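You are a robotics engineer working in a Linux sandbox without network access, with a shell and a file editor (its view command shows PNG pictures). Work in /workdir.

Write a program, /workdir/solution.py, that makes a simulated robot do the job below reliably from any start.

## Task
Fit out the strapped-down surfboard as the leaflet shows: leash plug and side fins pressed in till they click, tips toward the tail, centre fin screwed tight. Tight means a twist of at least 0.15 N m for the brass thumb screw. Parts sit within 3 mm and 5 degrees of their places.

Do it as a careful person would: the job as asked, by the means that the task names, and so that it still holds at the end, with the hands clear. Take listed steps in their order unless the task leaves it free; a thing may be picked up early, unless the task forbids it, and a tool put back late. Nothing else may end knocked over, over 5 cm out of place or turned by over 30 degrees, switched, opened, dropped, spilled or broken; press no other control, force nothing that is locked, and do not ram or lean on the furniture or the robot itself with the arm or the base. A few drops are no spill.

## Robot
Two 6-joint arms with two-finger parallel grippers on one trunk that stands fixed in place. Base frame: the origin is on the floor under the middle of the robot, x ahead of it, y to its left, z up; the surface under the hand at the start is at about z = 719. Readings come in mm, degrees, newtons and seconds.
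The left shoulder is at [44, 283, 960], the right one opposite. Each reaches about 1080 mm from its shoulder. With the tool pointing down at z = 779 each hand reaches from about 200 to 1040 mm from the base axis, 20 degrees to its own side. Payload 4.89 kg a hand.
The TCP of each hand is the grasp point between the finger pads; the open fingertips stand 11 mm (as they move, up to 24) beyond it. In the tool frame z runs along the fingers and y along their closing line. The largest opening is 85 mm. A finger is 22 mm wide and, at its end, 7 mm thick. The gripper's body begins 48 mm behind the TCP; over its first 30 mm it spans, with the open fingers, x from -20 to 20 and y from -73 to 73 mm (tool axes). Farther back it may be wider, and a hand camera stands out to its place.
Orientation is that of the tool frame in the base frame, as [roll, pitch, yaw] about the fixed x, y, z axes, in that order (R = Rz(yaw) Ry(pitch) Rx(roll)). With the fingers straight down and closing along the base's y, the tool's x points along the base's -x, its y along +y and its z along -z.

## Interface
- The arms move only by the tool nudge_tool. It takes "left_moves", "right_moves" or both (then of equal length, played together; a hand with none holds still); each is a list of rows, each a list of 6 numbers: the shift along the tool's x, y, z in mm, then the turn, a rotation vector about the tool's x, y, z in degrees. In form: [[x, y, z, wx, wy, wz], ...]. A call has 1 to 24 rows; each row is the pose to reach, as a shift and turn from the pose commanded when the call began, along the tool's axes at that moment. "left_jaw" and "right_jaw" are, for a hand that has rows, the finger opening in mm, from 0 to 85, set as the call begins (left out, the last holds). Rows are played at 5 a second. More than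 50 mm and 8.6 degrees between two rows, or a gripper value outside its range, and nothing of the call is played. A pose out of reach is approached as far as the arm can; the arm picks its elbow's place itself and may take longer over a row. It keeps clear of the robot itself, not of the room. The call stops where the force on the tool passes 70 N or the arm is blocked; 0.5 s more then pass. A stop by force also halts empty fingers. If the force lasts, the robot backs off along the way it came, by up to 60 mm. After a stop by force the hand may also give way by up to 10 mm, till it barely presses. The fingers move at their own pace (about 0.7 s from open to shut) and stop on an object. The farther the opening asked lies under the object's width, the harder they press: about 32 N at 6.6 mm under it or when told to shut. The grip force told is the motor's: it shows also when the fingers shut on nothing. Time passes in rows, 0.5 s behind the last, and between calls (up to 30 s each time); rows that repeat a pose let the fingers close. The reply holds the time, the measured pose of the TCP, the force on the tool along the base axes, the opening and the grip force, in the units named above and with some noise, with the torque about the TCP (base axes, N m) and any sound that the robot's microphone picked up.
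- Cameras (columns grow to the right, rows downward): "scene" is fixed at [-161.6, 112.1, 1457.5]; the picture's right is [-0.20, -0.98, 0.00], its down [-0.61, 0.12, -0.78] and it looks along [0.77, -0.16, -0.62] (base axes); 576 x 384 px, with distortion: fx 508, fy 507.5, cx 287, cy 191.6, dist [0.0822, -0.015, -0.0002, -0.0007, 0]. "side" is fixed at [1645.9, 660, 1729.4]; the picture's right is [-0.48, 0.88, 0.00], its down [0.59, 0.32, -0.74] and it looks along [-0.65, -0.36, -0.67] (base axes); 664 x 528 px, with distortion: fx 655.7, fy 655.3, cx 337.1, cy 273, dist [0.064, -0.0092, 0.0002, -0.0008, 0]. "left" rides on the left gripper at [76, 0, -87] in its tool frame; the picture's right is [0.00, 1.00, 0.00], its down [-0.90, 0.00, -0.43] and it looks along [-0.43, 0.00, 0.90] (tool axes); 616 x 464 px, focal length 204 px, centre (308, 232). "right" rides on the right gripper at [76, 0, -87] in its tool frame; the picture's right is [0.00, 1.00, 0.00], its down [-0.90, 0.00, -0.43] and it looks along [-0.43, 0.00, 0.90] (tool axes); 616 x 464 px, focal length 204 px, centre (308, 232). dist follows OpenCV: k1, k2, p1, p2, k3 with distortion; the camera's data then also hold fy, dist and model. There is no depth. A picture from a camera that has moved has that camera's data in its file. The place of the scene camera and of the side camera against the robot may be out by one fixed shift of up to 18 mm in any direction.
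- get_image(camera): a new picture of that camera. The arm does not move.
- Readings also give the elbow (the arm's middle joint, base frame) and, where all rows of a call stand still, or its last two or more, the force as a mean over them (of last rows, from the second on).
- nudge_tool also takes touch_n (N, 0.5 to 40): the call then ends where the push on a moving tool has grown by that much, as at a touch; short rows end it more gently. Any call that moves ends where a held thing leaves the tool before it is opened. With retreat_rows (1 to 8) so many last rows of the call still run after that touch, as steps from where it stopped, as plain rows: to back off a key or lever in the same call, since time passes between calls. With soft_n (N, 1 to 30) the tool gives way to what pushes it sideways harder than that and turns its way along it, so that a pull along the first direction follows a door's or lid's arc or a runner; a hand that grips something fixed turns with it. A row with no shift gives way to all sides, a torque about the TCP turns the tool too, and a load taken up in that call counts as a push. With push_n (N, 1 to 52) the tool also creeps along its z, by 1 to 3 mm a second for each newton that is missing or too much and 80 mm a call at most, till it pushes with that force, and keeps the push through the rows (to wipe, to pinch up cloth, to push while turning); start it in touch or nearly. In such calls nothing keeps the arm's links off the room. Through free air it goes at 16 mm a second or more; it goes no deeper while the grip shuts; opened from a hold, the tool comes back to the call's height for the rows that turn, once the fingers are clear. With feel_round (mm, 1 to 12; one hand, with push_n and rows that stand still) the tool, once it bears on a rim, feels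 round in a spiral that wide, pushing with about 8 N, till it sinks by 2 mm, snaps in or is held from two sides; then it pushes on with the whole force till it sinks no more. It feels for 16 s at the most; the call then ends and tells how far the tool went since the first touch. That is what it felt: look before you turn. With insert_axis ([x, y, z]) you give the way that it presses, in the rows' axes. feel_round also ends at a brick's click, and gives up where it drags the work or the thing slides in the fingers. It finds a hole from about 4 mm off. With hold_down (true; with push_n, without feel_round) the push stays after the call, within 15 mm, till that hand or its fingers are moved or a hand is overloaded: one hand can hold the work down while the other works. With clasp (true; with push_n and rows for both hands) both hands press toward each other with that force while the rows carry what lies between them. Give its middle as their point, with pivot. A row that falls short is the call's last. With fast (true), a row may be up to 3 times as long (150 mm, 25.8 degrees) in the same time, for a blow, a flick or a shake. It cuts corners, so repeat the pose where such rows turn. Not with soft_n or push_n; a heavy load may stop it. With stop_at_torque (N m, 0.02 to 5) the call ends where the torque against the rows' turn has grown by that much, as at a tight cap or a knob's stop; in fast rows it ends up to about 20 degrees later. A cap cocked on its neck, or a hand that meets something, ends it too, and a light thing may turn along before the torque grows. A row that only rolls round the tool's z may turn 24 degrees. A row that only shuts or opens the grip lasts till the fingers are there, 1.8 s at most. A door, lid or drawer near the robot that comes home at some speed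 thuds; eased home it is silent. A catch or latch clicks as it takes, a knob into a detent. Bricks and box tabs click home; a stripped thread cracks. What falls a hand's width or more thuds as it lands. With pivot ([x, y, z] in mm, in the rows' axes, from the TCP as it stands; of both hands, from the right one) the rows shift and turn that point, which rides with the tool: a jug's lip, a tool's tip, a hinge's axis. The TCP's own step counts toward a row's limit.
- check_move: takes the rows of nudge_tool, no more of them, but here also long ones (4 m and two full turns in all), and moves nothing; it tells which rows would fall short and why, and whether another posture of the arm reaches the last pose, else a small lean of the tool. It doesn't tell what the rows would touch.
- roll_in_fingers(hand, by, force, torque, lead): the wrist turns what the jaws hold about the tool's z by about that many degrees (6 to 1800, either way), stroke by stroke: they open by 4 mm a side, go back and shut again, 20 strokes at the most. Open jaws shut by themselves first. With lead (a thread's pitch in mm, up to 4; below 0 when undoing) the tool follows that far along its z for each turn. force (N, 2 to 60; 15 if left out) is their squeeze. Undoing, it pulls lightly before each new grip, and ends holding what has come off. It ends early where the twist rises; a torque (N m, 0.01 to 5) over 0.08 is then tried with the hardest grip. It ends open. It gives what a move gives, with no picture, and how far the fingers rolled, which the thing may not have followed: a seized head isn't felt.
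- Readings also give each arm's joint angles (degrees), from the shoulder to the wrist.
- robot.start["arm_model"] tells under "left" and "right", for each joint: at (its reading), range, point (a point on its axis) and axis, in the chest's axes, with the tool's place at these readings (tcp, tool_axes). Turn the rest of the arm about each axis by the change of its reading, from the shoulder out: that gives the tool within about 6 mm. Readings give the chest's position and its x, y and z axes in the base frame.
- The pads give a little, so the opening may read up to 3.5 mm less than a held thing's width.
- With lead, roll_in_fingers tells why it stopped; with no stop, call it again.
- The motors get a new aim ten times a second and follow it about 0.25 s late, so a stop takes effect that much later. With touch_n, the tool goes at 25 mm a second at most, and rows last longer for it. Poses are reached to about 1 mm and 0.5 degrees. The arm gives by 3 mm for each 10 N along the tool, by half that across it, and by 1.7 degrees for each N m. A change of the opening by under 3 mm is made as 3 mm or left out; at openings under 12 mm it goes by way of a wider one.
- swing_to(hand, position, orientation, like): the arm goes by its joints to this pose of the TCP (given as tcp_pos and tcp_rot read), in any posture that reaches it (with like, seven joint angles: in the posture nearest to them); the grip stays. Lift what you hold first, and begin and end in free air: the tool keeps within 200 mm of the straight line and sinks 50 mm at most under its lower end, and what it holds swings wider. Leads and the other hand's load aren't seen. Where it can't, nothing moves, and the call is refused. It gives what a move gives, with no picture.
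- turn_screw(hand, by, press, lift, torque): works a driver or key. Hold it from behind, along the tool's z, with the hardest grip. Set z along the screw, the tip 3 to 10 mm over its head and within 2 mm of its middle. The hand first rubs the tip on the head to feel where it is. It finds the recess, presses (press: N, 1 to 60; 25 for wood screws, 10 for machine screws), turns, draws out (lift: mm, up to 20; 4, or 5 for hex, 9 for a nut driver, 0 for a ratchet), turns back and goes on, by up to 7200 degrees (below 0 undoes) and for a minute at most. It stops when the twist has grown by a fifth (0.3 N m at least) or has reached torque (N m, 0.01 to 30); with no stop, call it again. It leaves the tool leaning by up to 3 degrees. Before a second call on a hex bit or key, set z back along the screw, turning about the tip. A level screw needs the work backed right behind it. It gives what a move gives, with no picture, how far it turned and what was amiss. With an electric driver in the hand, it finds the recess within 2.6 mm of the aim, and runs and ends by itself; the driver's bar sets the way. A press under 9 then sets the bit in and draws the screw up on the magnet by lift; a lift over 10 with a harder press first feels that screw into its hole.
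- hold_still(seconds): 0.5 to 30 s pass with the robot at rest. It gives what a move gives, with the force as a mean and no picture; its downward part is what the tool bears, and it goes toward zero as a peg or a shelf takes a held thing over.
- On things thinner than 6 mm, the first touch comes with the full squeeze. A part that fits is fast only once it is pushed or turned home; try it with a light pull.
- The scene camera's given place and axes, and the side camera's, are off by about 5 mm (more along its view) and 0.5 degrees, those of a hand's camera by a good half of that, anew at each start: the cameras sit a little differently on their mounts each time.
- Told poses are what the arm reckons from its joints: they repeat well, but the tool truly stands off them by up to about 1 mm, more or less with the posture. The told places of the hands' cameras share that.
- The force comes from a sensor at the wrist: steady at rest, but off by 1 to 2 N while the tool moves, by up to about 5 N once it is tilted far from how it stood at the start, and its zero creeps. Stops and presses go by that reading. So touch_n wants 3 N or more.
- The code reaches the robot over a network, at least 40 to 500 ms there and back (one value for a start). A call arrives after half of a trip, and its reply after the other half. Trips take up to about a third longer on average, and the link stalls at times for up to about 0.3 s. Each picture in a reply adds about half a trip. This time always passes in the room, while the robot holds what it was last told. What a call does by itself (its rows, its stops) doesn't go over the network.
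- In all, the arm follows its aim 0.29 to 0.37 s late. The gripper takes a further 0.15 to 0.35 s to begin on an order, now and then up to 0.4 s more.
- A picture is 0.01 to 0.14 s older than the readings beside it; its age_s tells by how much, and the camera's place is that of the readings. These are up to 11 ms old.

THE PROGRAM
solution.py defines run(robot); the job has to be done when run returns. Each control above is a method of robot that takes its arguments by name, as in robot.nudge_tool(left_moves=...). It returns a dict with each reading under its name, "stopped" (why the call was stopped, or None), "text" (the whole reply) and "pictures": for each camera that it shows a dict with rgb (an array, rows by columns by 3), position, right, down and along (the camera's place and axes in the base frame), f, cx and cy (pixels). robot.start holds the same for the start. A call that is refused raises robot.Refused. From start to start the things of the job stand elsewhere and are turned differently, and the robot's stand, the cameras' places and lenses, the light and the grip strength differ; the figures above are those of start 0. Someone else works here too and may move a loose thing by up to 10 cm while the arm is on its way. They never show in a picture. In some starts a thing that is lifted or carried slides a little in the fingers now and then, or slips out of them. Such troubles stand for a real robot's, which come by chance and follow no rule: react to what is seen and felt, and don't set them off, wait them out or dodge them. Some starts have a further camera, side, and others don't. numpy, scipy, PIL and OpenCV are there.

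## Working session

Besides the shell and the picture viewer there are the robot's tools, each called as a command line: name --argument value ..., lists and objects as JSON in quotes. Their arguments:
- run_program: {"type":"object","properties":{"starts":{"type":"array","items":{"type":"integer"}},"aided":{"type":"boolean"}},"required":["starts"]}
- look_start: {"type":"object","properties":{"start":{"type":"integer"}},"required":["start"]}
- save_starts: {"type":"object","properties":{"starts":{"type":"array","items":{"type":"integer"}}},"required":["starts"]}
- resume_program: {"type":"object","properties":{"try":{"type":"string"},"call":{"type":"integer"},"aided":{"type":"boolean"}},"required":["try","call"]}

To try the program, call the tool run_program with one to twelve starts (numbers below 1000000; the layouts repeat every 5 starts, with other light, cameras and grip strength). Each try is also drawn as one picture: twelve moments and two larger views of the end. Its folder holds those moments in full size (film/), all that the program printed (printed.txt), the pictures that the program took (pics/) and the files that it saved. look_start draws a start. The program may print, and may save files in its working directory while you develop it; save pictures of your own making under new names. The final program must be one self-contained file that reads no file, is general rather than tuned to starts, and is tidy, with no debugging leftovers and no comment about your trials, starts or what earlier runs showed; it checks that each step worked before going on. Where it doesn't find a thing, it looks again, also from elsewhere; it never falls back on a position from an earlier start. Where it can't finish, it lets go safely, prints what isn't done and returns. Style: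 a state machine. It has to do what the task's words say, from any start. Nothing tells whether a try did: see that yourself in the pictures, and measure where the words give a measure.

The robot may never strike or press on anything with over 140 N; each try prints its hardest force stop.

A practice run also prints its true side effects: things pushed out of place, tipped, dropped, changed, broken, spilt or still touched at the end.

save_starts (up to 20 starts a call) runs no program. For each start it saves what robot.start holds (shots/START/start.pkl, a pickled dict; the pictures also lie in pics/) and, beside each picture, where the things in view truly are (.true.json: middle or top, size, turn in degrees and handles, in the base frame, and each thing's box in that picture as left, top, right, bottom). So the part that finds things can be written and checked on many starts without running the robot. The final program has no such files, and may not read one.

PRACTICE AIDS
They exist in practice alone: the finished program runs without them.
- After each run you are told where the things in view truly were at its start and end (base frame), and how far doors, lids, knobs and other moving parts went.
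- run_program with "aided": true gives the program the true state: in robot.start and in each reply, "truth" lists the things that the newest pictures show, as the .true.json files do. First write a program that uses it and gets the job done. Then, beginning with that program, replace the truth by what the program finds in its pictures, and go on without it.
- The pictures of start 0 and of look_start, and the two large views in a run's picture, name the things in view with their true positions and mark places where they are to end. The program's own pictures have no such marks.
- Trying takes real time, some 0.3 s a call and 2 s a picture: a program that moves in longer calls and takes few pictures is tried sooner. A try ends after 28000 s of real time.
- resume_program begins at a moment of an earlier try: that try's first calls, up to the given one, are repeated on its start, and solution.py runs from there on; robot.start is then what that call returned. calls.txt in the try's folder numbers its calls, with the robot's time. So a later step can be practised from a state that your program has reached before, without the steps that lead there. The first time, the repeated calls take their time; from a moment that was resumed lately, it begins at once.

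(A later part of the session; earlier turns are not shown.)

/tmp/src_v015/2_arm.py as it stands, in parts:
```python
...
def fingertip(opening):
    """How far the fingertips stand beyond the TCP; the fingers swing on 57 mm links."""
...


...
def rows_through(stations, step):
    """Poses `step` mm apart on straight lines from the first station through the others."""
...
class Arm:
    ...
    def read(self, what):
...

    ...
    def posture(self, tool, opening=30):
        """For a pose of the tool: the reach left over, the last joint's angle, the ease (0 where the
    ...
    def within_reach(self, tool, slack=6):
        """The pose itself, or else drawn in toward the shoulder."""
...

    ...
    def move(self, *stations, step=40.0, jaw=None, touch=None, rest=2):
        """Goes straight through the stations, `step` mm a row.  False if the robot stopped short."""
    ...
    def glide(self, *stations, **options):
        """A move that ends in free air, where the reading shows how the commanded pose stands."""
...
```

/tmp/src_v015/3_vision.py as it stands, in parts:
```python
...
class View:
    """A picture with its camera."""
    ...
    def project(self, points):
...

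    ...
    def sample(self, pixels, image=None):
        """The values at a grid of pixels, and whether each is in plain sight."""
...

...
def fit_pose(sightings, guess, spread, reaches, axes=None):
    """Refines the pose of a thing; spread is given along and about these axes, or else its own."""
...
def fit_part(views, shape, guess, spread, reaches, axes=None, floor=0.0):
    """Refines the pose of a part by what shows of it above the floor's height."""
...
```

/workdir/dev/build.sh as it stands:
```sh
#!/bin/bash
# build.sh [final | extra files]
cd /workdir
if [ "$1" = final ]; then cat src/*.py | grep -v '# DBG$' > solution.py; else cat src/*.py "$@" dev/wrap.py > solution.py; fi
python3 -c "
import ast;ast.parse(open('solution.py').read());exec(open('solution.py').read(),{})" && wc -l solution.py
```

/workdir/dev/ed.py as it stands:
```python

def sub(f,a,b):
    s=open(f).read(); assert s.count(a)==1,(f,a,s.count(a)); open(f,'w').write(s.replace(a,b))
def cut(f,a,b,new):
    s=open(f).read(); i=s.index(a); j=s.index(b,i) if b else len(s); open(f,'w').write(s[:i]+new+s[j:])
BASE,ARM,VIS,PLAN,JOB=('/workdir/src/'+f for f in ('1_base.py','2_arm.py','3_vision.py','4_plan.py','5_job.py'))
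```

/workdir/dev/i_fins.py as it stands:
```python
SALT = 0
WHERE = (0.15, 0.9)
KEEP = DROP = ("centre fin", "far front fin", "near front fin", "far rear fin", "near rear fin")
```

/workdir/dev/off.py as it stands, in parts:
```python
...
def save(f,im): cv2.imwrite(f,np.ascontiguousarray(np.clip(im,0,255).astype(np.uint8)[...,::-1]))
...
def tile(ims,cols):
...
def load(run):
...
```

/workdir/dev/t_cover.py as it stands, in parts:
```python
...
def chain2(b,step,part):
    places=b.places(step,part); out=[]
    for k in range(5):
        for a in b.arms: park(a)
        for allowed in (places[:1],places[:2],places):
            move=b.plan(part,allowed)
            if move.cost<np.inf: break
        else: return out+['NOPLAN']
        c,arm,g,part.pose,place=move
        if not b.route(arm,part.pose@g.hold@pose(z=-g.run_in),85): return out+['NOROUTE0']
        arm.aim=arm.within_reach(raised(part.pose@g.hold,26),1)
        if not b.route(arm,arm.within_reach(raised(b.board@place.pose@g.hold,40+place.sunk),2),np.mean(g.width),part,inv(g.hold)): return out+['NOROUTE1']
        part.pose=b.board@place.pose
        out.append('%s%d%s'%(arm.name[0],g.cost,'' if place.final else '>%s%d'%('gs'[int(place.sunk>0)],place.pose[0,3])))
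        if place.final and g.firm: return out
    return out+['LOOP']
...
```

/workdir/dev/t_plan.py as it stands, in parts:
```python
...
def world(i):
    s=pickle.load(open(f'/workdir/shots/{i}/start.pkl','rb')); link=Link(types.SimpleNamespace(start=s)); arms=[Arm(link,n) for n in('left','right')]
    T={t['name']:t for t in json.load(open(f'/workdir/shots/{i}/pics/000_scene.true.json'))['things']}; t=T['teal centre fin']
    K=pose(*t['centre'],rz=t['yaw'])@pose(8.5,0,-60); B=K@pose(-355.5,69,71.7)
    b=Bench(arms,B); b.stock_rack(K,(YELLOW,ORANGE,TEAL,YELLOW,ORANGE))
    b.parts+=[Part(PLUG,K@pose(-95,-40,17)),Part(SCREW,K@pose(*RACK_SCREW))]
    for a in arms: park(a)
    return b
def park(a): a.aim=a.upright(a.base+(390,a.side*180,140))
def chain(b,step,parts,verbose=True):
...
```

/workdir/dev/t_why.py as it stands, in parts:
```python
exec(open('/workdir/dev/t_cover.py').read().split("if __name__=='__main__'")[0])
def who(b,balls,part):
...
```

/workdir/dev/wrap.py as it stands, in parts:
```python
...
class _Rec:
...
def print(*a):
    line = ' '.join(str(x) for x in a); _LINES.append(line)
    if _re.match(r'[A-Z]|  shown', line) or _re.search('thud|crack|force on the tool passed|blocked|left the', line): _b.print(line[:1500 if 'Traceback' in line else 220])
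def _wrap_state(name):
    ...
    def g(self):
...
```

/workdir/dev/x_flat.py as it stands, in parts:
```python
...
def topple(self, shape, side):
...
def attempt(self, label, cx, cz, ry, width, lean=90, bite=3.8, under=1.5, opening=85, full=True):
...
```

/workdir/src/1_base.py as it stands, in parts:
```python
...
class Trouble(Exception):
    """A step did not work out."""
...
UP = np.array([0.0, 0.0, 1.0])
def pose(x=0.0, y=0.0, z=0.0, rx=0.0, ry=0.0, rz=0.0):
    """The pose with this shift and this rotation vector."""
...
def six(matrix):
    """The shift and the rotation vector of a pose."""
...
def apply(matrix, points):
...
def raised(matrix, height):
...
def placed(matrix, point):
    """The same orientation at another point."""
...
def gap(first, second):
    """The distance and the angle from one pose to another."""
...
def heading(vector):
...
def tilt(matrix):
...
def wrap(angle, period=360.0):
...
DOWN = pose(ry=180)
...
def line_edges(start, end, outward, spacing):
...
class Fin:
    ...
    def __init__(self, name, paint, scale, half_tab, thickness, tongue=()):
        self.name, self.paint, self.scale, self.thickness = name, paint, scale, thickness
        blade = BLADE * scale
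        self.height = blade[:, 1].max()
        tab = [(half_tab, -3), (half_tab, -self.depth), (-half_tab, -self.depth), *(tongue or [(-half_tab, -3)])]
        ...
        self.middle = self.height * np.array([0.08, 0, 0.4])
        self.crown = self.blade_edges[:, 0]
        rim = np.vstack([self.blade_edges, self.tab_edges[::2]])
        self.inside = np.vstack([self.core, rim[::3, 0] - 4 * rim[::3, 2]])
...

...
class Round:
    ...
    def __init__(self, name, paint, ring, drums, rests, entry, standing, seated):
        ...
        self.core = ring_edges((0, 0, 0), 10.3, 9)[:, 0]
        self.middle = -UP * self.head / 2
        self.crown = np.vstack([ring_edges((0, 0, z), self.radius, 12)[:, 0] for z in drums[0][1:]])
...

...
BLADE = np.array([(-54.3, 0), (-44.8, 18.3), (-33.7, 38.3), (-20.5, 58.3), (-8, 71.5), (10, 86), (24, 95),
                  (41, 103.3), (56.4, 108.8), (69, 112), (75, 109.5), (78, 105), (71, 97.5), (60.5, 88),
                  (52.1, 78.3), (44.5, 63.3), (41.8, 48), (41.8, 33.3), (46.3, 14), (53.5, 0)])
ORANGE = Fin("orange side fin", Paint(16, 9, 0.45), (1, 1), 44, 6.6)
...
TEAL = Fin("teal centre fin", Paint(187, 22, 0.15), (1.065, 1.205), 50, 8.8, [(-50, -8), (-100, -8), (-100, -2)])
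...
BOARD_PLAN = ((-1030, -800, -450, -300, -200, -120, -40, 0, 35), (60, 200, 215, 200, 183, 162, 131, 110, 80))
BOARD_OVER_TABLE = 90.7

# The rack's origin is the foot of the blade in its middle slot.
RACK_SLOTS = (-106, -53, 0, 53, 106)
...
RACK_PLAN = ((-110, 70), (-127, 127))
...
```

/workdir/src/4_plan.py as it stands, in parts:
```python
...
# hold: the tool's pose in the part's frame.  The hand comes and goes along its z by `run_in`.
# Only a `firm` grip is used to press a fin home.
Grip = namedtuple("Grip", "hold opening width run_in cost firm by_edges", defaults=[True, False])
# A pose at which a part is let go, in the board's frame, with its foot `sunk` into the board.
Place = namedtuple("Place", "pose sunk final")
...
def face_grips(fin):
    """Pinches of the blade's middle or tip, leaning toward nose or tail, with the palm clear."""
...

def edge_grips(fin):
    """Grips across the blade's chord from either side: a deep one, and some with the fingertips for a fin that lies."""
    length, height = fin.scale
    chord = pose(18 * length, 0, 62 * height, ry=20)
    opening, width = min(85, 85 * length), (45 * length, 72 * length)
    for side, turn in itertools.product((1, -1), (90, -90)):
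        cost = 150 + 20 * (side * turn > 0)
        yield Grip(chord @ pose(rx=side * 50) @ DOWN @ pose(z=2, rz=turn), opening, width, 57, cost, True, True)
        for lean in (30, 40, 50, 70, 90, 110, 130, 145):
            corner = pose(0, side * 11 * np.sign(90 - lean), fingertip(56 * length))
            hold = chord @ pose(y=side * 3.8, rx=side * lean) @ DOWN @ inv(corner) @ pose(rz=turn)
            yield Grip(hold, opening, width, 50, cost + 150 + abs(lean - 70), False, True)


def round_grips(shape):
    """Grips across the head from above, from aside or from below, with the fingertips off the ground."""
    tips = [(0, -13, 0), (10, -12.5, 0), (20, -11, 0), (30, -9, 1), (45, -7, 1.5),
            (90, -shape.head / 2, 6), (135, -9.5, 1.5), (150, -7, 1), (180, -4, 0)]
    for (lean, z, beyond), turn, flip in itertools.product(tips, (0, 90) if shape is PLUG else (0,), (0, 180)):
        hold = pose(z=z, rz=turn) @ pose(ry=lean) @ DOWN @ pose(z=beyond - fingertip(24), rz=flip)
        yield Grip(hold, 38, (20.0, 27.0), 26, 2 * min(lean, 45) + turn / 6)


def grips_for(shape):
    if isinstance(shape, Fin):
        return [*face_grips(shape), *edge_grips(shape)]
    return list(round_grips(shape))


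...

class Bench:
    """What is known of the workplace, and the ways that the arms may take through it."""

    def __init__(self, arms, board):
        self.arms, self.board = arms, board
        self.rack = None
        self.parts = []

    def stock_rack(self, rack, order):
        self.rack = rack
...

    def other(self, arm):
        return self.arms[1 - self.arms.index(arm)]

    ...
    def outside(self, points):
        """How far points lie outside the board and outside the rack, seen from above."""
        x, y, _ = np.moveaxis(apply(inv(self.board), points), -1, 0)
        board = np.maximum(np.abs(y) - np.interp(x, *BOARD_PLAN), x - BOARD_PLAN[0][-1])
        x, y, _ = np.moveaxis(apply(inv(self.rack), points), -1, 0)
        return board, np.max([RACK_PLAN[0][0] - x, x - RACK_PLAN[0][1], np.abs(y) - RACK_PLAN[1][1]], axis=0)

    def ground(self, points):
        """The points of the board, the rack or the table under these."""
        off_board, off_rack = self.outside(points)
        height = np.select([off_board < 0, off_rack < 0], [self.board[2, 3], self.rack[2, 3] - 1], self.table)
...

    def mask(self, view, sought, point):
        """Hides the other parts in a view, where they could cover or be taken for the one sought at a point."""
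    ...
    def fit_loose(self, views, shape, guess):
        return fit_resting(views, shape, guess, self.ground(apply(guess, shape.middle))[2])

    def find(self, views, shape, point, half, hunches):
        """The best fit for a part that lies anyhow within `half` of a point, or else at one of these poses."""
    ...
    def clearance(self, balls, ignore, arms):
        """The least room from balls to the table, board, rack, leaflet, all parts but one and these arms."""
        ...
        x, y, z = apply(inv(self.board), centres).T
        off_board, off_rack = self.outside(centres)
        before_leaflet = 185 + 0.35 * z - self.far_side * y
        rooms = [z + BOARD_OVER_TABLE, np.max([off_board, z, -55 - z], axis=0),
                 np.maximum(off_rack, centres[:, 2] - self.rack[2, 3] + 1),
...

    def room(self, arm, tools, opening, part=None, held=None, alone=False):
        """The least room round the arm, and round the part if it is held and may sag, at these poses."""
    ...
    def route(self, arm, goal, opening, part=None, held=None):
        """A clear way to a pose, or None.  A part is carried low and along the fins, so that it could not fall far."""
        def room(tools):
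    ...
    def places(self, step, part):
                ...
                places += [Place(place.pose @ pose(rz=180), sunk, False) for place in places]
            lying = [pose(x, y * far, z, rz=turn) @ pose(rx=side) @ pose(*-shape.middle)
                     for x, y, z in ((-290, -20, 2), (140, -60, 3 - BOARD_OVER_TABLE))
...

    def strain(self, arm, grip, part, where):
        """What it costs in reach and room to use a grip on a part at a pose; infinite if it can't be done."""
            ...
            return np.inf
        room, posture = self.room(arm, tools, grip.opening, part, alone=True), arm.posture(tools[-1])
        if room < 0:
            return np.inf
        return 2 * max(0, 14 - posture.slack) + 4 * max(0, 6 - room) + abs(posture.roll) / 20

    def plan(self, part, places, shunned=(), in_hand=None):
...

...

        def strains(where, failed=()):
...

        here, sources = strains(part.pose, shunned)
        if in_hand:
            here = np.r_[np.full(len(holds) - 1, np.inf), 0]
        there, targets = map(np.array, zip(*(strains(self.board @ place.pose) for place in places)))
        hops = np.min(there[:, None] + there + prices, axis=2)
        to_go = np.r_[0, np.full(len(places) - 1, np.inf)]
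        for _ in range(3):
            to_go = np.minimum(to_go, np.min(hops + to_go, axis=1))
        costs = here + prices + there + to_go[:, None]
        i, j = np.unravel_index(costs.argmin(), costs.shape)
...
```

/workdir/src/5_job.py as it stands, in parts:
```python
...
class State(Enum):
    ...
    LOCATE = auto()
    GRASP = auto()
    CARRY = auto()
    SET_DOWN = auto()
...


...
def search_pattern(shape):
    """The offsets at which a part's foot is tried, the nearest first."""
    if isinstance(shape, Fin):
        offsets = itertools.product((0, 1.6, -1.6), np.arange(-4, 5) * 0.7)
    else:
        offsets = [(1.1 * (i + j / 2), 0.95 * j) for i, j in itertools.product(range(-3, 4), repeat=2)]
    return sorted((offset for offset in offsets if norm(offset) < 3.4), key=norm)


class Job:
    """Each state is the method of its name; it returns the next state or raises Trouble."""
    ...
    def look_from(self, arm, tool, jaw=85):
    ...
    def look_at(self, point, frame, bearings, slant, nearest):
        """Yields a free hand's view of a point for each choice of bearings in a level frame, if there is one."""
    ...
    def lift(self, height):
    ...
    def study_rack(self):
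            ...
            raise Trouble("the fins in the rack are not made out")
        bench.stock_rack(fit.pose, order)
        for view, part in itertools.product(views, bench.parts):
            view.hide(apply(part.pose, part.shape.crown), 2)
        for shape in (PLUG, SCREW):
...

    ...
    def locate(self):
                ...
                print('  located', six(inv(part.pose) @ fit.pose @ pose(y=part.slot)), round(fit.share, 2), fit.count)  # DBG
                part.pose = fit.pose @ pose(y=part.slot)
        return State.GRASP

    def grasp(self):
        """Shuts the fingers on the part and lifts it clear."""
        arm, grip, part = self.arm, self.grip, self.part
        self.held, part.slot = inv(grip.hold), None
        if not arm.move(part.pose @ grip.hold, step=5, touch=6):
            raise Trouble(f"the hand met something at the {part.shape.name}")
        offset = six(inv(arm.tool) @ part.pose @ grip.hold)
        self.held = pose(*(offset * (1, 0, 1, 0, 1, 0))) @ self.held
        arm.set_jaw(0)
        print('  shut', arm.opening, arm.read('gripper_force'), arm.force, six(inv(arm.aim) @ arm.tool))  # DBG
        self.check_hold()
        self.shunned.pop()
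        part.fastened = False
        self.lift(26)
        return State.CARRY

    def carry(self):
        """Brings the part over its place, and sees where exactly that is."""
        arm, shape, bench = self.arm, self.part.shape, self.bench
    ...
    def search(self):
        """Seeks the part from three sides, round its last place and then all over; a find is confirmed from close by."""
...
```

```bash
cd /workdir && cat > dev/x1.py <<'E'
def drag(self, label, cx, cz, ry, opening, push, lean=90):
    bench, part = self.bench, self.part
    side = 1 if part.pose[2, 1] < 0 else -1
    chord = pose(cx, 0, cz, ry=ry)
    corner = pose(0, side * 11 * np.sign(90 - lean), fingertip(opening))
    options = [(arm, Grip(chord @ pose(y=-side * 3.3, rx=side * lean) @ DOWN @ inv(corner) @ pose(rz=turn), opening, (20, 84), 50, 0)) for turn in (90, -90) for arm in self.arms]
    arm, grip = min(options, key=lambda o: bench.strain(*o, part, part.pose))
    tool = part.pose @ grip.hold
    self.look_from(arm, tool @ pose(z=-50), opening)
    arm.move(raised(tool, -push), step=5); f = arm.force
    goal = part.pose @ pose(0, 0, -25, ry=10) @ grip.hold
    arm.move(raised(goal, -push), step=4)
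    print('X drag', label, f, arm.force)
    arm.glide(goal @ pose(z=-50))
    point = apply(part.pose, part.shape.middle)
    views = [bench.mask(v, part, point) for v in self.look_at(point, bench.board, ((110,), (-110,)), 42, 170)]
    fit = bench.find(views, part.shape, point, 60, [part.pose])
    print('Moved', six(inv(part.pose) @ fit.pose), round(fit.share, 2))
    part.pose = fit.pose
def choose(self):
    if self.setbacks: return State.FINISH
    topple(self, ORANGE, 1)
    attempt(self, 'C2 44', 44, -7.5, 90, 15, bite=0, opening=26)
    attempt(self, 'C2 49', 49, -7.5, 90, 15, bite=0, opening=26)
    attempt(self, 'C2 36', 36, -7.5, 90, 15, bite=0, opening=26)
    drag(self, 'two', -10, 15, 90, 36, 3)
    drag(self, 'lean', -10, 15, 90, 36, 3, 50)
    return State.FINISH
Job.choose = choose
E
dev/build.sh dev/x_flat.py dev/x1.py
```

```text
1824 solution.py
```

run_program --starts '[6]' --aided true

```text
start 6: the program ran to its end; ended at 392 s after 138 calls; force stops 0; side effects: none; picture: runs/021_start6/film.png
truly, at the start (base frame, mm): teal centre fin middle [485.0, -61.0, 794.0], turned -122.0 degrees; orange side fin middle [429.0, -50.0, 783.0], turned -122.0 degrees; orange side fin middle [564.0, -134.0, 783.0], turned -122.0 degrees; yellow side fin middle [386.0, -20.0, 773.0], turned -122.0 degrees; yellow side fin middle [521.0, -104.0, 773.0], turned -122.0 degrees; brass thumb screw middle [444.0, 67.0, 737.0], turned -122.0 degrees; red leash plug middle [494.0, 32.0, 743.0], turned -117.0 degrees; leaflet middle [876.0, -130.0, 848.0], turned -108.0 degrees
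truly, at the end (base frame, mm): teal centre fin middle [485.0, -61.0, 794.0], turned -122.0 degrees; orange side fin middle [561.0, 102.0, 718.0], turned -109.0 degrees; orange side fin middle [564.0, -134.0, 783.0], turned -122.0 degrees; yellow side fin middle [386.0, -20.0, 773.0], turned -122.0 degrees; yellow side fin middle [521.0, -104.0, 773.0], turned -122.0 degrees; brass thumb screw middle [444.0, 67.0, 737.0], turned -122.0 degrees; red leash plug middle [492.0, 32.0, 743.0], turned -116.0 degrees; truck hanger middle [258.0, -737.0, 795.0], turned -122.0 degrees; leaflet middle [580.0, -878.0, 848.0], turned -122.0 degrees
Found orange side fin 0.73 208 [ 162. -110.  -88.] E[544.3 114.5 718.2] y-117.6 t91.1 f716.4 T[546 116 718] y-119 t91 f714
      #82 nudge_tool ['stopped in row 4 (right hand): the held thing left the tool; the commanded pose is now the measured one']
X orange side fin C2 44 at w25.9 g0 F3 z5.3 | shut w0.0 g28 F5 z6.6 | LOST w0.0 g30 F-0 z9.3
Moved [-0.66 -0.43 -2.3   0.4   0.28  1.23] 0.81 over table 2.4 91.5
X orange side fin C2 49 at w25.9 g0 F1 z5.2 | shut w0.0 g31 F3 z6.8 | up w0.0 g30 F-0 z12.6 | up w0.0 g31 F0 z52.6 | 20s w0.0 g31 F0 z52.5 | T[549 115 718] y-119 t91 f714 | down w0.0 g30 F3 z6.8
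Moved [-0.43  0.63 12.72  0.51 -0.12  0.64] 0.83 over table 2.4 92.1
      #108 nudge_tool ['stopped in row 4 (right hand): the held thing left the tool; the commanded pose is now the measured one']
X orange side fin C2 36 at w25.9 g0 F3 z6.4 | shut w0.0 g28 F4 z6.6 | LOST w0.0 g30 F0 z10.4
Moved [-0.25 -0.41 -4.76 -0.48  0.7  -0.6 ] 0.76 over table 2.5 91.6
X drag two [-1.7 -0.8  6.1] [-1.57  1.43  4.34]
Moved [  88.92    0.08   27.3   102.98    0.23 -147.54] 0.47
X drag lean [10.86 -6.67 24.94] [-1.78  2.79  4.46]
Moved [  78.18    1.22   66.51 -113.97   -1.64  139.  ] 0.85
Not done: near front fin
snaps 0 tight 0
```

```bash
cd /workdir && cat > /tmp/v.py <<'E'
exec(open('/workdir/dev/t_plan.py').read().split("if __name__")[0])
ims=[]
for i in range(5):
    b=world(i); s=pickle.load(open(f'/workdir/shots/{i}/start.pkl','rb'))
    v=View(s['pictures']['scene'])
    x,y=np.meshgrid(np.arange(-500,700,2.5),np.arange(450,-400,-2.5))
    im=v.sample(v.project(apply(b.board,np.dstack([x,y,x*0-BOARD_OVER_TABLE]))))
    im=im[0]*im[1][...,None]
    im[np.abs(y+215)<1.3]=(0,255,0); im[np.abs(x)<1.3]=(0,255,0)
    ims.append(im)
save('/tmp/a.png',tile(ims,3))
E
python3 /tmp/v.py
cat > dev/x1.py <<'E'
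def choose(self):
    if self.setbacks: return State.FINISH
    bench, arm = self.bench, self.arms[0]
    def probe(x, y, z, turn):
        tool = bench.board @ pose(x, y, z + fingertip(0), rz=turn) @ DOWN
        if gap(arm.aim, tool)[0] > 40: self.look_from(arm, raised(tool, 30), 0)
        arm.glide(raised(arm.aim, tool[2, 3] + 5 - arm.aim[2, 3]), raised(tool, 5), step=8)
        arm.move(raised(tool, -17), step=1.5, touch=3)
        return round(arm.tool[2, 3] - tool[2, 3], 1)
    for x, edge, turn in ((-400, 212, 0), (-300, 200, 8), (-200, 183, 12), (-120, 162, 18), (-40, 131, 25)):
        print('X rail', x, [(d, probe(x, -(edge + d + 8), 0, turn)) for d in (-40, -25, -20, -15, -10, -5, 0, 5)])
    print('X tail', [(d, probe(35 + d + 8, -30, 0, 90)) for d in (-15, -10, -5, 0, 5, 10)])
    print('X table', [(d, probe(140, -(215 + d + 8), -BOARD_OVER_TABLE, 0)) for d in (-15, -5, 0, 5, 10, 15, 20, 30)])
    print('X flange', probe(-150, -126, 0, 0), probe(-150, -60, 0, 0))
    self.arm = arm; self.lift(30)
    return State.FINISH
Job.choose = choose
E
dev/build.sh dev/x1.py
```

```text
1773 solution.py
```

View /tmp/a.png

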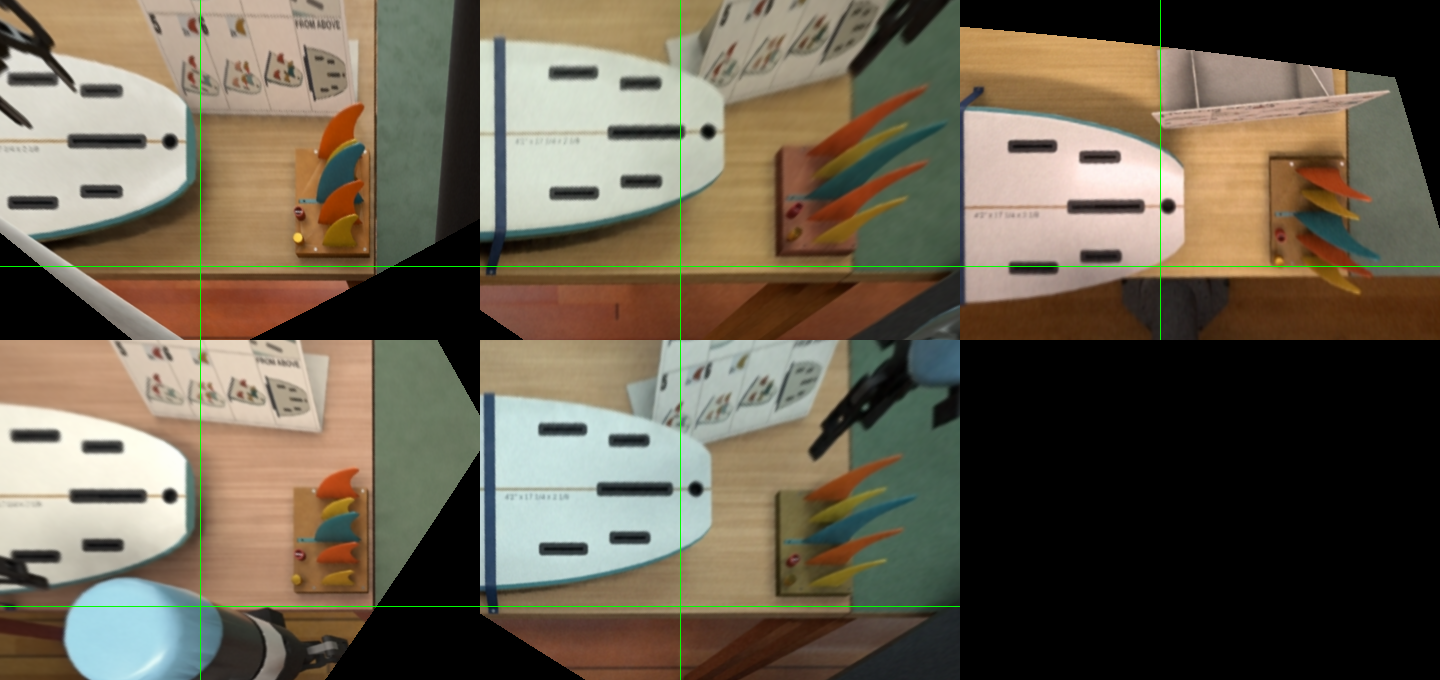

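run_program --starts '[6]' --aided true

```text
start 6: the program ran to its end; ended at 379 s after 176 calls; force stops 0; side effects: none; picture: runs/022_start6/film.png
truly, at the start (base frame, mm): teal centre fin middle [485.0, -61.0, 794.0], turned -122.0 degrees; orange side fin middle [429.0, -50.0, 783.0], turned -122.0 degrees; orange side fin middle [564.0, -134.0, 783.0], turned -122.0 degrees; yellow side fin middle [386.0, -20.0, 773.0], turned -122.0 degrees; yellow side fin middle [521.0, -104.0, 773.0], turned -122.0 degrees; brass thumb screw middle [444.0, 67.0, 737.0], turned -122.0 degrees; red leash plug middle [494.0, 32.0, 743.0], turned -117.0 degrees; leaflet middle [876.0, -130.0, 848.0], turned -108.0 degrees
truly, at the end (base frame, mm): teal centre fin middle [485.0, -61.0, 794.0], turned -122.0 degrees; orange side fin middle [429.0, -50.0, 783.0], turned -122.0 degrees; orange side fin middle [564.0, -134.0, 783.0], turned -122.0 degrees; yellow side fin middle [386.0, -20.0, 773.0], turned -122.0 degrees; yellow side fin middle [521.0, -104.0, 773.0], turned -122.0 degrees; brass thumb screw middle [444.0, 67.0, 737.0], turned -122.0 degrees; red leash plug middle [494.0, 32.0, 743.0], turned -117.0 degrees; truck hanger middle [258.0, -737.0, 795.0], turned -122.0 degrees; leaflet middle [580.0, -878.0, 848.0], turned -122.0 degrees
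X rail -400 [(-40, np.float64(-0.3)), (-25, np.float64(-0.4)), (-20, np.float64(-0.2)), (-15, np.float64(-0.2)), (-10, np.float64(-0.3)), (-5, np.float64(-0.3)), (0, np.float64(-6.0)), (5, np.float64(-17.7))]
X rail -300 [(-40, np.float64(-0.2)), (-25, np.float64(-0.3)), (-20, np.float64(-0.1)), (-15, np.float64(-0.3)), (-10, np.float64(-0.3)), (-5, np.float64(-0.3)), (0, np.float64(-1.1)), (5, np.float64(-6.5))]
X rail -200 [(-40, np.float64(-0.2)), (-25, np.float64(-0.4)), (-20, np.float64(-0.4)), (-15, np.float64(-0.2)), (-10, np.float64(-0.3)), (-5, np.float64(-0.2)), (0, np.float64(-5.8)), (5, np.float64(-9.6))]
X rail -120 [(-40, np.float64(-0.4)), (-25, np.float64(-0.4)), (-20, np.float64(-0.1)), (-15, np.float64(-0.2)), (-10, np.float64(-0.2)), (-5, np.float64(-0.3)), (0, np.float64(-0.8)), (5, np.float64(-6.3))]
X rail -40 [(-40, np.float64(-0.2)), (-25, np.float64(-0.3)), (-20, np.float64(-0.3)), (-15, np.float64(-0.3)), (-10, np.float64(-0.2)), (-5, np.float64(-0.3)), (0, np.float64(-0.2)), (5, np.float64(-6.0))]
X tail [(-15, np.float64(-0.4)), (-10, np.float64(-0.5)), (-5, np.float64(-0.4)), (0, np.float64(-6.2)), (5, np.float64(-16.8)), (10, np.float64(-17.3))]
X table [(-15, np.float64(0.4)), (-5, np.float64(0.7)), (0, np.float64(0.5)), (5, np.float64(0.4)), (10, np.float64(0.4)), (15, np.float64(0.4)), (20, np.float64(-5.2)), (30, np.float64(-17.1))]
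X flange -0.3 -0.3
Not done: leash plug, centre fin, thumb screw, far front fin, near front fin, far rear fin, near rear fin
snaps 0 tight 0
```

```bash
cd /workdir && cat > /tmp/e.py <<'E'
exec(open('/workdir/dev/ed.py').read())
sub(BASE,'''        self.name, self.paint, self.scale, self.thickness = name, paint, scale, thickness
        blade = BLADE * scale
''','''        self.name, self.paint, self.half_tab, self.thickness = name, paint, half_tab, thickness
        self.chord, self.chord_width = pose(18 * scale[0], 0, 62 * scale[1], ry=20), 63 * scale[0]
        blade = BLADE * scale
''')
sub(BASE,'''        self.crown = self.blade_edges[:, 0]
''','''        self.balance = self.height * np.array([0.06, 0, 0.23])
        self.crown = self.blade_edges[:, 0]
''')
sub(BASE,"        self.middle = -UP * self.head / 2","        self.middle = self.balance = -UP * self.head / 2")
sub(BASE,'''BOARD_OVER_TABLE = 90.7
''','''BOARD_OVER_TABLE = 90.7
STRAP_ANCHOR = 233.0    # the straps are bolted to the table's edge, this far beside the board's middle
''')
sub(PLAN,'''# Only a `firm` grip is used to press a fin home.
Grip = namedtuple("Grip", "hold opening width run_in cost firm by_edges", defaults=[True, False])''',
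'''# Only a `firm` grip is used to press a fin home; one that `drags` bears on the part and never shuts.
Grip = namedtuple("Grip", "hold opening width run_in cost firm by_edges drags", defaults=[True, False, False])''')
cut(PLAN,'def edge_grips','def round_grips','''def edge_grips(fin):
    """Grips across the blade's chord from either side: a deep one, and some with the fingers' ends only."""
    opening, width = min(85, fin.chord_width + 22), (0.75 * fin.chord_width, 1.15 * fin.chord_width)
    shallow = [(lean, 10 - fingertip(fin.chord_width), 300 + abs(lean - 55)) for lean in (30, 40, 50, 70, 90, 110, 130)]
    for (lean, depth, cost), side, turn in itertools.product([(50, 2, 150)] + shallow, (1, -1), (90, -90)):
        hold = fin.chord @ pose(rx=side * lean) @ DOWN @ pose(z=depth, rz=turn)
        yield Grip(hold, opening, width, 55 + depth, cost + 20 * (side * turn > 0), depth > 0, True)


def tab_grips(fin):
    """A blade that lies flat is too thin to pinch; so its tab or tongue is pinched, or the fingertips drag the tab."""
    tab, length, half = pose(z=-7), 2 * fin.half_tab, fin.thickness / 2
    kinds = [(tab, length - 18, length - 18, -half)]
    if length < 75:
        kinds.append((tab, 85, length, half - 0.5))
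    if fin is TEAL:
        kinds.append((pose(-81, 0, -5, ry=90), 26, 6, half - 0.5))
    for (frame, opening, width, bite), lean, side, turn in itertools.product(
            kinds, (45, 65, 85, 125, 140), (1, -1), (90, -90)):
        corner = pose(0, side * 11 * np.sign(90 - lean), fingertip(width))
        hold = frame @ pose(y=side * bite, rx=side * lean) @ DOWN @ inv(corner) @ pose(rz=turn)
        yield Grip(hold, opening, (width - 4, width + 4), 50, 300 + abs(lean - 85), False, False, bite < 0)


''')
sub(PLAN,"[*face_grips(shape), *edge_grips(shape)]","[*face_grips(shape), *edge_grips(shape), *tab_grips(shape)]")
sub(PLAN,'''class Bench:''','''def laid_flat(fin, frame):
    """A fin on either face, with its chord across the origin of a level frame and its tip toward the frame's x."""
    return [frame @ pose(z=fin.thickness / 2, ry=90) @ pose(rz=side) @ inv(fin.chord) for side in (90, -90)]


def drag_path(fin, start, end):
    middle = pose(*fin.middle)
    return [row @ inv(middle) for row in rows_through([start @ middle, end @ middle], 15)]


class Bench:''')
sub(PLAN,'''        self.rack = None
        self.parts = []
''','''        self.rack = None
        self.table_edge = np.inf    # how far from the board's middle the table ends on the robot's side
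        self.parts = []
''')
sub(PLAN,'''        """How far points lie outside the board and outside the rack, seen from above."""
        x, y, _ = np.moveaxis(apply(inv(self.board), points), -1, 0)
''','''        """How far points lie outside the table, the board and the rack, seen from above."""
        x, y, _ = np.moveaxis(apply(inv(self.board), points), -1, 0)
        table = -self.far_side * y - self.table_edge
''')
sub(PLAN,"        return board, np.max([RACK_PLAN","        return table, board, np.max([RACK_PLAN")
sub(PLAN,"        off_board, off_rack = self.outside(points)","        _, off_board, off_rack = self.outside(points)")
sub(PLAN,"        off_board, off_rack = self.outside(centres)","        off_table, off_board, off_rack = self.outside(centres)")
sub(PLAN,"        rooms = [z + BOARD_OVER_TABLE, np.max([off_board, z, -55 - z], axis=0),","""        rooms = [np.clip(off_table, z + BOARD_OVER_TABLE, z + BOARD_OVER_TABLE + 25),
                 np.max([off_board, z, -55 - z], axis=0),""")
sub(PLAN,"self.ground(apply(guess, shape.middle))[2])","self.ground(apply(guess, shape.balance))[2])")
cut(PLAN,"            lying = [pose(x, y * far, z, rz=turn)","    def strain",'''            rail = np.array([(x, -far * np.interp(x, *BOARD_PLAN)) for x in range(-410, 0, 65)])
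            edges = [pose(*(a + b) / 2, rz=heading(b - a) - 90 * far) for a, b in zip(rail, rail[1:])]
            if self.table_edge < np.inf:
                edges += [pose(x, -far * self.table_edge, -BOARD_OVER_TABLE, rz=-90 * far) for x in (100, 150)]
            frames = [edge @ pose(x=17) for edge in edges]
            frames += [pose(-310, 70 * far, rz=turn) @ pose(x=20) for turn in range(0, 360, 60)]
            lying = [where for frame in frames for where in laid_flat(shape, frame)
                     if self.elbow_room(part, [self.board @ where]) > 2]
        return places + [Place(where, 0, False) for where in lying]

    def elbow_room(self, part, poses):
        """The least room beside a fin that lies flat at these poses."""
        points = np.vstack([apply(where, part.shape.hull) for where in poses]) + 8 * UP
        return self.clearance(np.insert(points, 3, 3, axis=1), part, [])

    def drag_cost(self, part, start, end):
        """What it costs to drag a part straight from pose to pose; infinite unless it lies flat, is borne and meets nothing."""
        if isinstance(part.shape, Round) or start[2, 1] * end[2, 1] < 0.999 or abs(start[2, 3] - end[2, 3]) > 3:
            return np.inf
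        path = drag_path(part.shape, start, end)
        borne = [part.shape.balance, (-part.shape.half_tab, 0, 0), (part.shape.half_tab, 0, 0)]
        outside = self.outside(np.array([apply(where, borne) for where in [start] + path]))
        overhang = outside[int(start[2, 3] > self.board[2, 3])].max(axis=1)
        clear = self.elbow_room(part, path) > min(0, self.elbow_room(part, [start]) - 1)
        return 5 * len(path) if clear and overhang.max() <= max(-8, overhang[0]) else np.inf

''')
sub(PLAN,'''        room, posture = self.room(arm, tools, grip.opening, part, alone=True), arm.posture(tools[-1])
        if room < 0:
''','''        room, posture = self.room(arm, tools, grip.opening, part, alone=True), arm.posture(tools[-1])
        if room < 0 or self.room(arm, [tool], np.mean(grip.width), part, alone=True) < 0:
''')
sub(PLAN,'''        here, sources = strains(part.pose, shunned)
''','''        def drags(start):
            costs = [self.drag_cost(part, start, self.board @ place.pose) for place in places]
            return np.where([grip.drags for _, grip in holds], np.c_[costs], 0)

        here, sources = strains(part.pose, shunned)
''')
sub(PLAN,"hops = np.min(there[:, None] + there + prices, axis=2)","hops = np.min(there[:, None] + there + prices + [drags(self.board @ place.pose) for place in places], axis=2)")
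sub(PLAN,"for _ in range(3):\n            to_go","for _ in places:\n            to_go")
sub(PLAN,"costs = here + prices + there + to_go[:, None]","costs = here + prices + drags(part.pose) + there + to_go[:, None]")
sub(VIS,'''    if isinstance(shape, Fin):
        return fit_part(views, shape, guess, (4, 4, 4, 4, 4, 4), (6, 3, 2), axes, (floor + 4) * (tilt(guess) < 60))
''','''    if isinstance(shape, Fin):
        fit = fit_part(views, shape, guess, (4, 4, 4, 4, 4, 4), (6, 3, 2), axes, (floor + 4) * (tilt(guess) < 60))
        slope = np.degrees(np.cross(fit.pose[:3, 1] * np.sign(fit.pose[2, 1]), UP))
        if norm(slope) < 6 and abs(apply(fit.pose, shape.middle)[2] - floor) < 8:
            level = pose(0, 0, 0, *slope) @ fit.pose
            return fit._replace(pose=placed(level, (*fit.pose[:2, 3], floor + shape.thickness / 2)))
        return fit
''')
sub(JOB,'''        bench.stock_rack(fit.pose, order)
        for view, part''','''        bench.stock_rack(fit.pose, order)
        bench.find_table_edge(views)
        for view, part''')
sub(PLAN,'''    def other(self, arm):''','''    def find_table_edge(self, views):
        y = -self.far_side * STRAP_ANCHOR
        edge = line_edges((80, y, -BOARD_OVER_TABLE), (400, y, -BOARD_OVER_TABLE), (0, np.sign(y), 0), 4)
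        fit = fit_pose([(view, edge, any_edge) for view in views], self.board, (0, 15, 0, 0, 0, 0), (10, 4, 2))
        print('Edge', six(inv(self.board) @ fit.pose)[1], round(fit.share, 2), fit.count)  # DBG
        if fit.count > 60:
            self.table_edge = abs(y + (inv(self.board) @ fit.pose)[1, 3])

    def other(self, arm):''')
sub(JOB,'''                part.pose = fit.pose @ pose(y=part.slot)
        return State.GRASP
''','''                part.pose = fit.pose @ pose(y=part.slot)
            elif tilt(part.pose) > 60:
                fit = fit_part([view], part.shape, part.pose, (2, 2, 0, 0, 0, 2), (5, 3, 2), pose(*part.pose[:3, 3]))
                print('  located', six(inv(part.pose) @ fit.pose), round(fit.share, 2), fit.count)  # DBG
                if fit.share < 0.45:
                    raise Trouble(f"the {part.shape.name} is no longer where it was")
                part.pose = fit.pose
        return State.DRAG if grip.drags else State.GRASP

    def drag(self):
        """Bears on a flat fin's tab with the fingertips and slides it toward its place, as far as the arm can go."""
        arm, grip, part, bench = self.arm, self.grip, self.part, self.bench
        path = drag_path(part.shape, part.pose, bench.board @ self.place.pose)
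        path = [part.pose, *itertools.takewhile(lambda where: bench.strain(arm, grip, part, where) < np.inf, path)]
        arm.glide(raised(part.pose @ grip.hold, 3), step=5, touch=6)
        part.pose = path[-1]
        arm.move(*(raised(where @ grip.hold, -3) for where in path[:1] * 3 + path), step=8)
        print('  dragged', len(path), arm.force, arm.opening)  # DBG
        self.lift(50)
        return State.SEARCH
''')
sub(JOB,"    GRASP = auto()\n","    DRAG = auto()\n    GRASP = auto()\n")
sub('dev/t_plan.py',"    for a in arms: park(a)\n","    for a in arms: park(a)\n    b.table_edge=233\n")
sub('dev/t_cover.py',"        if not b.route(arm,arm.within_reach(raised(b.board","""        if g.drags:
            if any(b.strain(arm,g,part,w)==np.inf for w in drag_path(part.shape,part.pose,b.board@place.pose)): out.append('short')
            out.append('drag')
        elif not b.route(arm,arm.within_reach(raised(b.board""")
E
python3 /tmp/e.py; OMP_NUM_THREADS=1 OPENBLAS_NUM_THREADS=1 timeout 570 python3 dev/t_cover.py 40 v
```

```text
(0, (0, 'near rear fin', -56, -89, 149, 90), ['NOROUTE1'], 16)
(1, (1, 'near front fin', 114, -88, 0, 90), ['drag', 'l300>g154', 'r305>s355', 'l0'], 21)
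(2, (2, 'near rear fin', -46, -142, 82, -90), ['l300>g-69', 'l305', 'l0'], 16)
(3, (3, 'near rear fin', 1, -112, -78, 90), ['l300>g-124', 'r345', 'l0'], 14)
(4, (4, 'far rear fin', 131, 24, 3, -90), ['r300>g96', 'r305>s355', 'l0'], 25)
(5, (0, 'far rear fin', 133, 70, 1, 90), ['l300>g-377', 'l95>s-150', 'l0'], 17)
(6, (1, 'near front fin', -128, -119, -61, 90), ['l285', 'l0'], 4)
(7, (2, 'near rear fin', 164, -104, -12, 90), ['r300>g-62', 'r345', 'l0'], 15)
(8, (3, 'far rear fin', 3, 103, 9, 90), ['r300>g-62', 'r345>s-150', 'r30'], 15)
(9, (4, 'near front fin', 130, -128, -24, 90), ['drag', 'l300>g154', 'r305>s355', 'l0'], 21)
(10, (0, 'far rear fin', -77, 111, 2, 90), ['l300>g-377', 'l95>s-150', 'l0'], 17)
(11, (1, 'centre fin', -91, 11, -47, -90), ['l300>g-327', 'l305', 'l0'], 13)
(12, (2, 'far rear fin', 181, 33, -14, -90), ['r300>g-132', 'r345', 'r45'], 15)
(13, (3, 'near rear fin', 149, -93, 5, 90), ['r300>g-62', 'r345', 'l0'], 14)
(14, (4, 'centre fin', 176, -21, -13, 90), ['l300>g-375', 'l30'], 15)
(15, (0, 'near rear fin', 136, -87, -6, 90), ['l300>g-377', 'l95'], 14)
(16, (1, 'near front fin', -222, -134, 59, 90), ['drag', 'l300>g-377', 'l30'], 12)
(17, (2, 'far rear fin', 152, 25, 22, -90), ['NOPLAN'], 8)
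(18, (3, 'near rear fin', 101, -87, 23, -90), ['NOPLAN'], 8)
(19, (4, 'near front fin', 90, -95, 154, 90), ['short', 'drag', 'r340>g154', 'r305>s355', 'l0'], 21)
(20, (0, 'near rear fin', -115, -125, -1, -90), ['l300>g-132', 'l305', 'l0'], 16)
(21, (1, 'far front fin', -88, 100, -109, 90), ['drag', 'l300>g-265', 'drag', 'l300>g-377', 'l30>s-300', 'l25'], 20)
(22, (2, 'far rear fin', -80, 87, -19, -90), ['NOPLAN'], 7)
(23, (3, 'centre fin', 88, -35, 127, 90), ['r300>g-69', 'r345>s355', 'r0'], 18)
(24, (4, 'far front fin', 171, 20, -165, -90), ['drag', 'l300>g145', 'r315>s355', 'l10'], 22)
(25, (0, 'near front fin', -300, -169, 11, -90), ['drag', 'l300>g-75', 'l325', 'l0'], 12)
(26, (1, 'near rear fin', 147, -70, 5, -90), ['r320>g-69', 'l325', 'l0'], 15)
(27, (2, 'centre fin', -110, -7, -35, 90), ['drag', 'l300>g-129', 'r345>s355', 'r0'], 16)
(28, (3, 'far rear fin', 160, 50, 11, 90), ['r300>g-62', 'r345>s-150', 'r30'], 15)
(29, (4, 'near rear fin', 194, -89, -9, 90), ['l320>g-377', 'l90'], 14)
(30, (0, 'centre fin', -40, -8, -14, 90), ['l300>g-375', 'l35'], 13)
(31, (1, 'near front fin', -266, -148, -166, 90), ['drag', 'l300>g-377', 'l30'], 11)
(32, (2, 'near rear fin', 188, -115, -7, 90), ['r320>g-62', 'r345', 'l0'], 14)
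(33, (3, 'near rear fin', 115, -56, -13, 90), ['r300>g-62', 'r345', 'l0'], 15)
(34, (4, 'centre fin', 160, -9, -2, -90), ['l300>g92', 'r305', 'l0'], 16)
(35, (0, 'centre fin', 69, 14, -122, -90), ['r300>g92', 'r305', 'l0'], 14)
(36, (1, 'far front fin', -58, 107, 48, 90), ['short', 'drag', 'l320>g-354', 'drag', 'l320>g-377', 'l30>s-300', 'l25'], 22)
(37, (2, 'centre fin', 194, -17, -18, 90), ['r300>g-129', 'r345>s355', 'r0'], 18)
(38, (3, 'far front fin', -234, 124, -56, -90), ['drag', 'l355>g-354', 'short', 'drag', 'l340>g-322', 'r305>s-299', 'l150'], 22)
(39, (4, 'near rear fin', -97, -110, 95, -90), ['l300>g-132', 'l305', 'l0'], 15)
Counter({3: 22, 4: 5, 2: 5, 'NOPLAN': 3, 7: 2, 'NOROUTE1': 1, 5: 1, 6: 1})
```

```bash
cd /workdir && sed -i 's/z + BOARD_OVER_TABLE + 25)/z + BOARD_OVER_TABLE + 14)/' src/4_plan.py && python3 - <<'E'
exec(open('/workdir/dev/ed.py').read())
sub('dev/wrap.py',"_re.match(r'[A-Z]|  shown', line) or _re.search('thud|crack|force on the tool passed|blocked|left the', line): _b.print(line[:1500 if 'Traceback' in line else 220])","_re.match(r'[A-Z]{3}|X|Not|All|The|Trace', line) or _re.search('crack|force on the tool passed|blocked', line): _b.print(line[:1500 if 'Traceback' in line else 160])")
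E
dev/build.sh dev/i_fins.py dev/inject.py
```

```text
1874 solution.py
```

run_program --starts '[2,4]' --aided true

```text
start 2: the program ran to its end; ended at 2471 s after 885 calls; force stops 0; side effects: none; picture: runs/023_start2/film.png
truly, at the start (base frame, mm): teal centre fin middle [708.0, -456.0, 804.0], turned -99.0 degrees; orange side fin middle [653.0, -467.0, 793.0], turned -99.0 degrees; orange side fin middle [810.0, -492.0, 793.0], turned -99.0 degrees; yellow side fin middle [601.0, -457.0, 782.0], turned -99.0 degrees; yellow side fin middle [758.0, -481.0, 782.0], turned -99.0 degrees; brass thumb screw middle [621.0, -354.0, 746.0], turned -99.0 degrees; red leash plug middle [678.0, -368.0, 752.0], turned -101.0 degrees
truly, at the end (base frame, mm): teal centre fin middle [597.0, -80.0, 728.0], turned -40.0 degrees; orange side fin middle [1007.0, 140.0, 865.0], turned -99.0 degrees; orange side fin middle [741.0, 182.0, 865.0], turned -99.0 degrees; yellow side fin middle [960.0, -2.0, 854.0], turned -99.0 degrees; yellow side fin middle [743.0, 32.0, 854.0], turned -99.0 degrees; brass thumb screw middle [621.0, -354.0, 746.0], turned -99.0 degrees; red leash plug middle [678.0, -368.0, 752.0], turned -101.0 degrees
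INJECT centre fin [140.  -0. 129.]
CARRY: the teal centre fin is not in the fingers
LOCATE: the teal centre fin is no longer where it was
LOCATE: the teal centre fin is no longer where it was
LOCATE: the teal centre fin is no longer where it was
LOCATE: the teal centre fin is no longer where it was
SKIP centre fin
INJECT far front fin [-47.  60. 120.]
CARRY: the orange side fin is not in the fingers
ENTER: the orange side fin touches too early
INJECT near front fin [-115.   40.  119.]
CARRY: the orange side fin is not in the fingers
INJECT far rear fin [211. -78.  66.]
CARRY: the yellow side fin is not in the fingers
INJECT near rear fin [ -8. -84. 112.]
CARRY: the yellow side fin is not in the fingers
ENTER: the part slipped out of the left hand
All parts are fitted.
snaps 4 tight 0

start 4: the program ran to its end; ended at 2003 s after 631 calls; force stops 0; side effects: fin small0 on the floor; picture: runs/023_start4/film.png
truly, at the start (base frame, mm): teal centre fin middle [462.0, -69.0, 797.0], turned -121.0 degrees; orange side fin middle [406.0, -59.0, 786.0], turned -121.0 degrees; orange side fin middle [543.0, -140.0, 786.0], turned -121.0 degrees; yellow side fin middle [362.0, -30.0, 775.0], turned -121.0 degrees; yellow side fin middle [498.0, -111.0, 775.0], turned -121.0 degrees; brass thumb screw middle [419.0, 59.0, 739.0], turned -121.0 degrees; red leash plug middle [456.0, 25.0, 745.0], turned -123.0 degrees; leaflet middle [903.0, -42.0, 851.0], turned -106.0 degrees
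truly, at the end (base frame, mm): teal centre fin middle [674.0, 519.0, 811.0], turned -131.0 degrees; orange side fin middle [962.0, 373.0, 858.0], turned -121.0 degrees; orange side fin middle [569.0, 3.0, 736.0], turned 171.0 degrees; yellow side fin middle [617.0, 736.0, 1.0], turned 149.0 degrees; yellow side fin middle [675.0, 371.0, 847.0], turned -121.0 degrees; brass thumb screw middle [419.0, 59.0, 739.0], turned -121.0 degrees; red leash plug middle [456.0, 25.0, 745.0], turned -123.0 degrees; truck hanger middle [249.0, -749.0, 798.0], turned -121.0 degrees; leaflet middle [574.0, -884.0, 851.0], turned -121.0 degrees
INJECT centre fin [113.  -0. 131.]
CARRY: the teal centre fin is not in the fingers
LOCATE: the teal centre fin is no longer where it was
LOCATE: the teal centre fin is no longer where it was
LOCATE: the teal centre fin is no longer where it was
LOCATE: the teal centre fin is no longer where it was
SKIP centre fin
INJECT far front fin [-75.  60. 117.]
CARRY: the orange side fin is not in the fingers
INJECT near front fin [140. -60.  97.]
CARRY: the orange side fin is not in the fingers
CHOOSE: no hand can bring the orange side fin to its place
CHOOSE: no hand can bring the orange side fin to its place
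CHOOSE: no hand can bring the orange side fin to its place
CHOOSE: no hand can bring the orange side fin to its place
SKIP near front fin
INJECT far rear fin [ -3.  32. 105.]
CARRY: the yellow side fin is not in the fingers
GRASP: the part slipped out of the left hand
The yellow side fin is nowhere to be seen.
SKIP far rear fin
INJECT near rear fin [138. -58.  67.]
CARRY: the yellow side fin is not in the fingers
All parts are fitted.
snaps 2 tight 0
```

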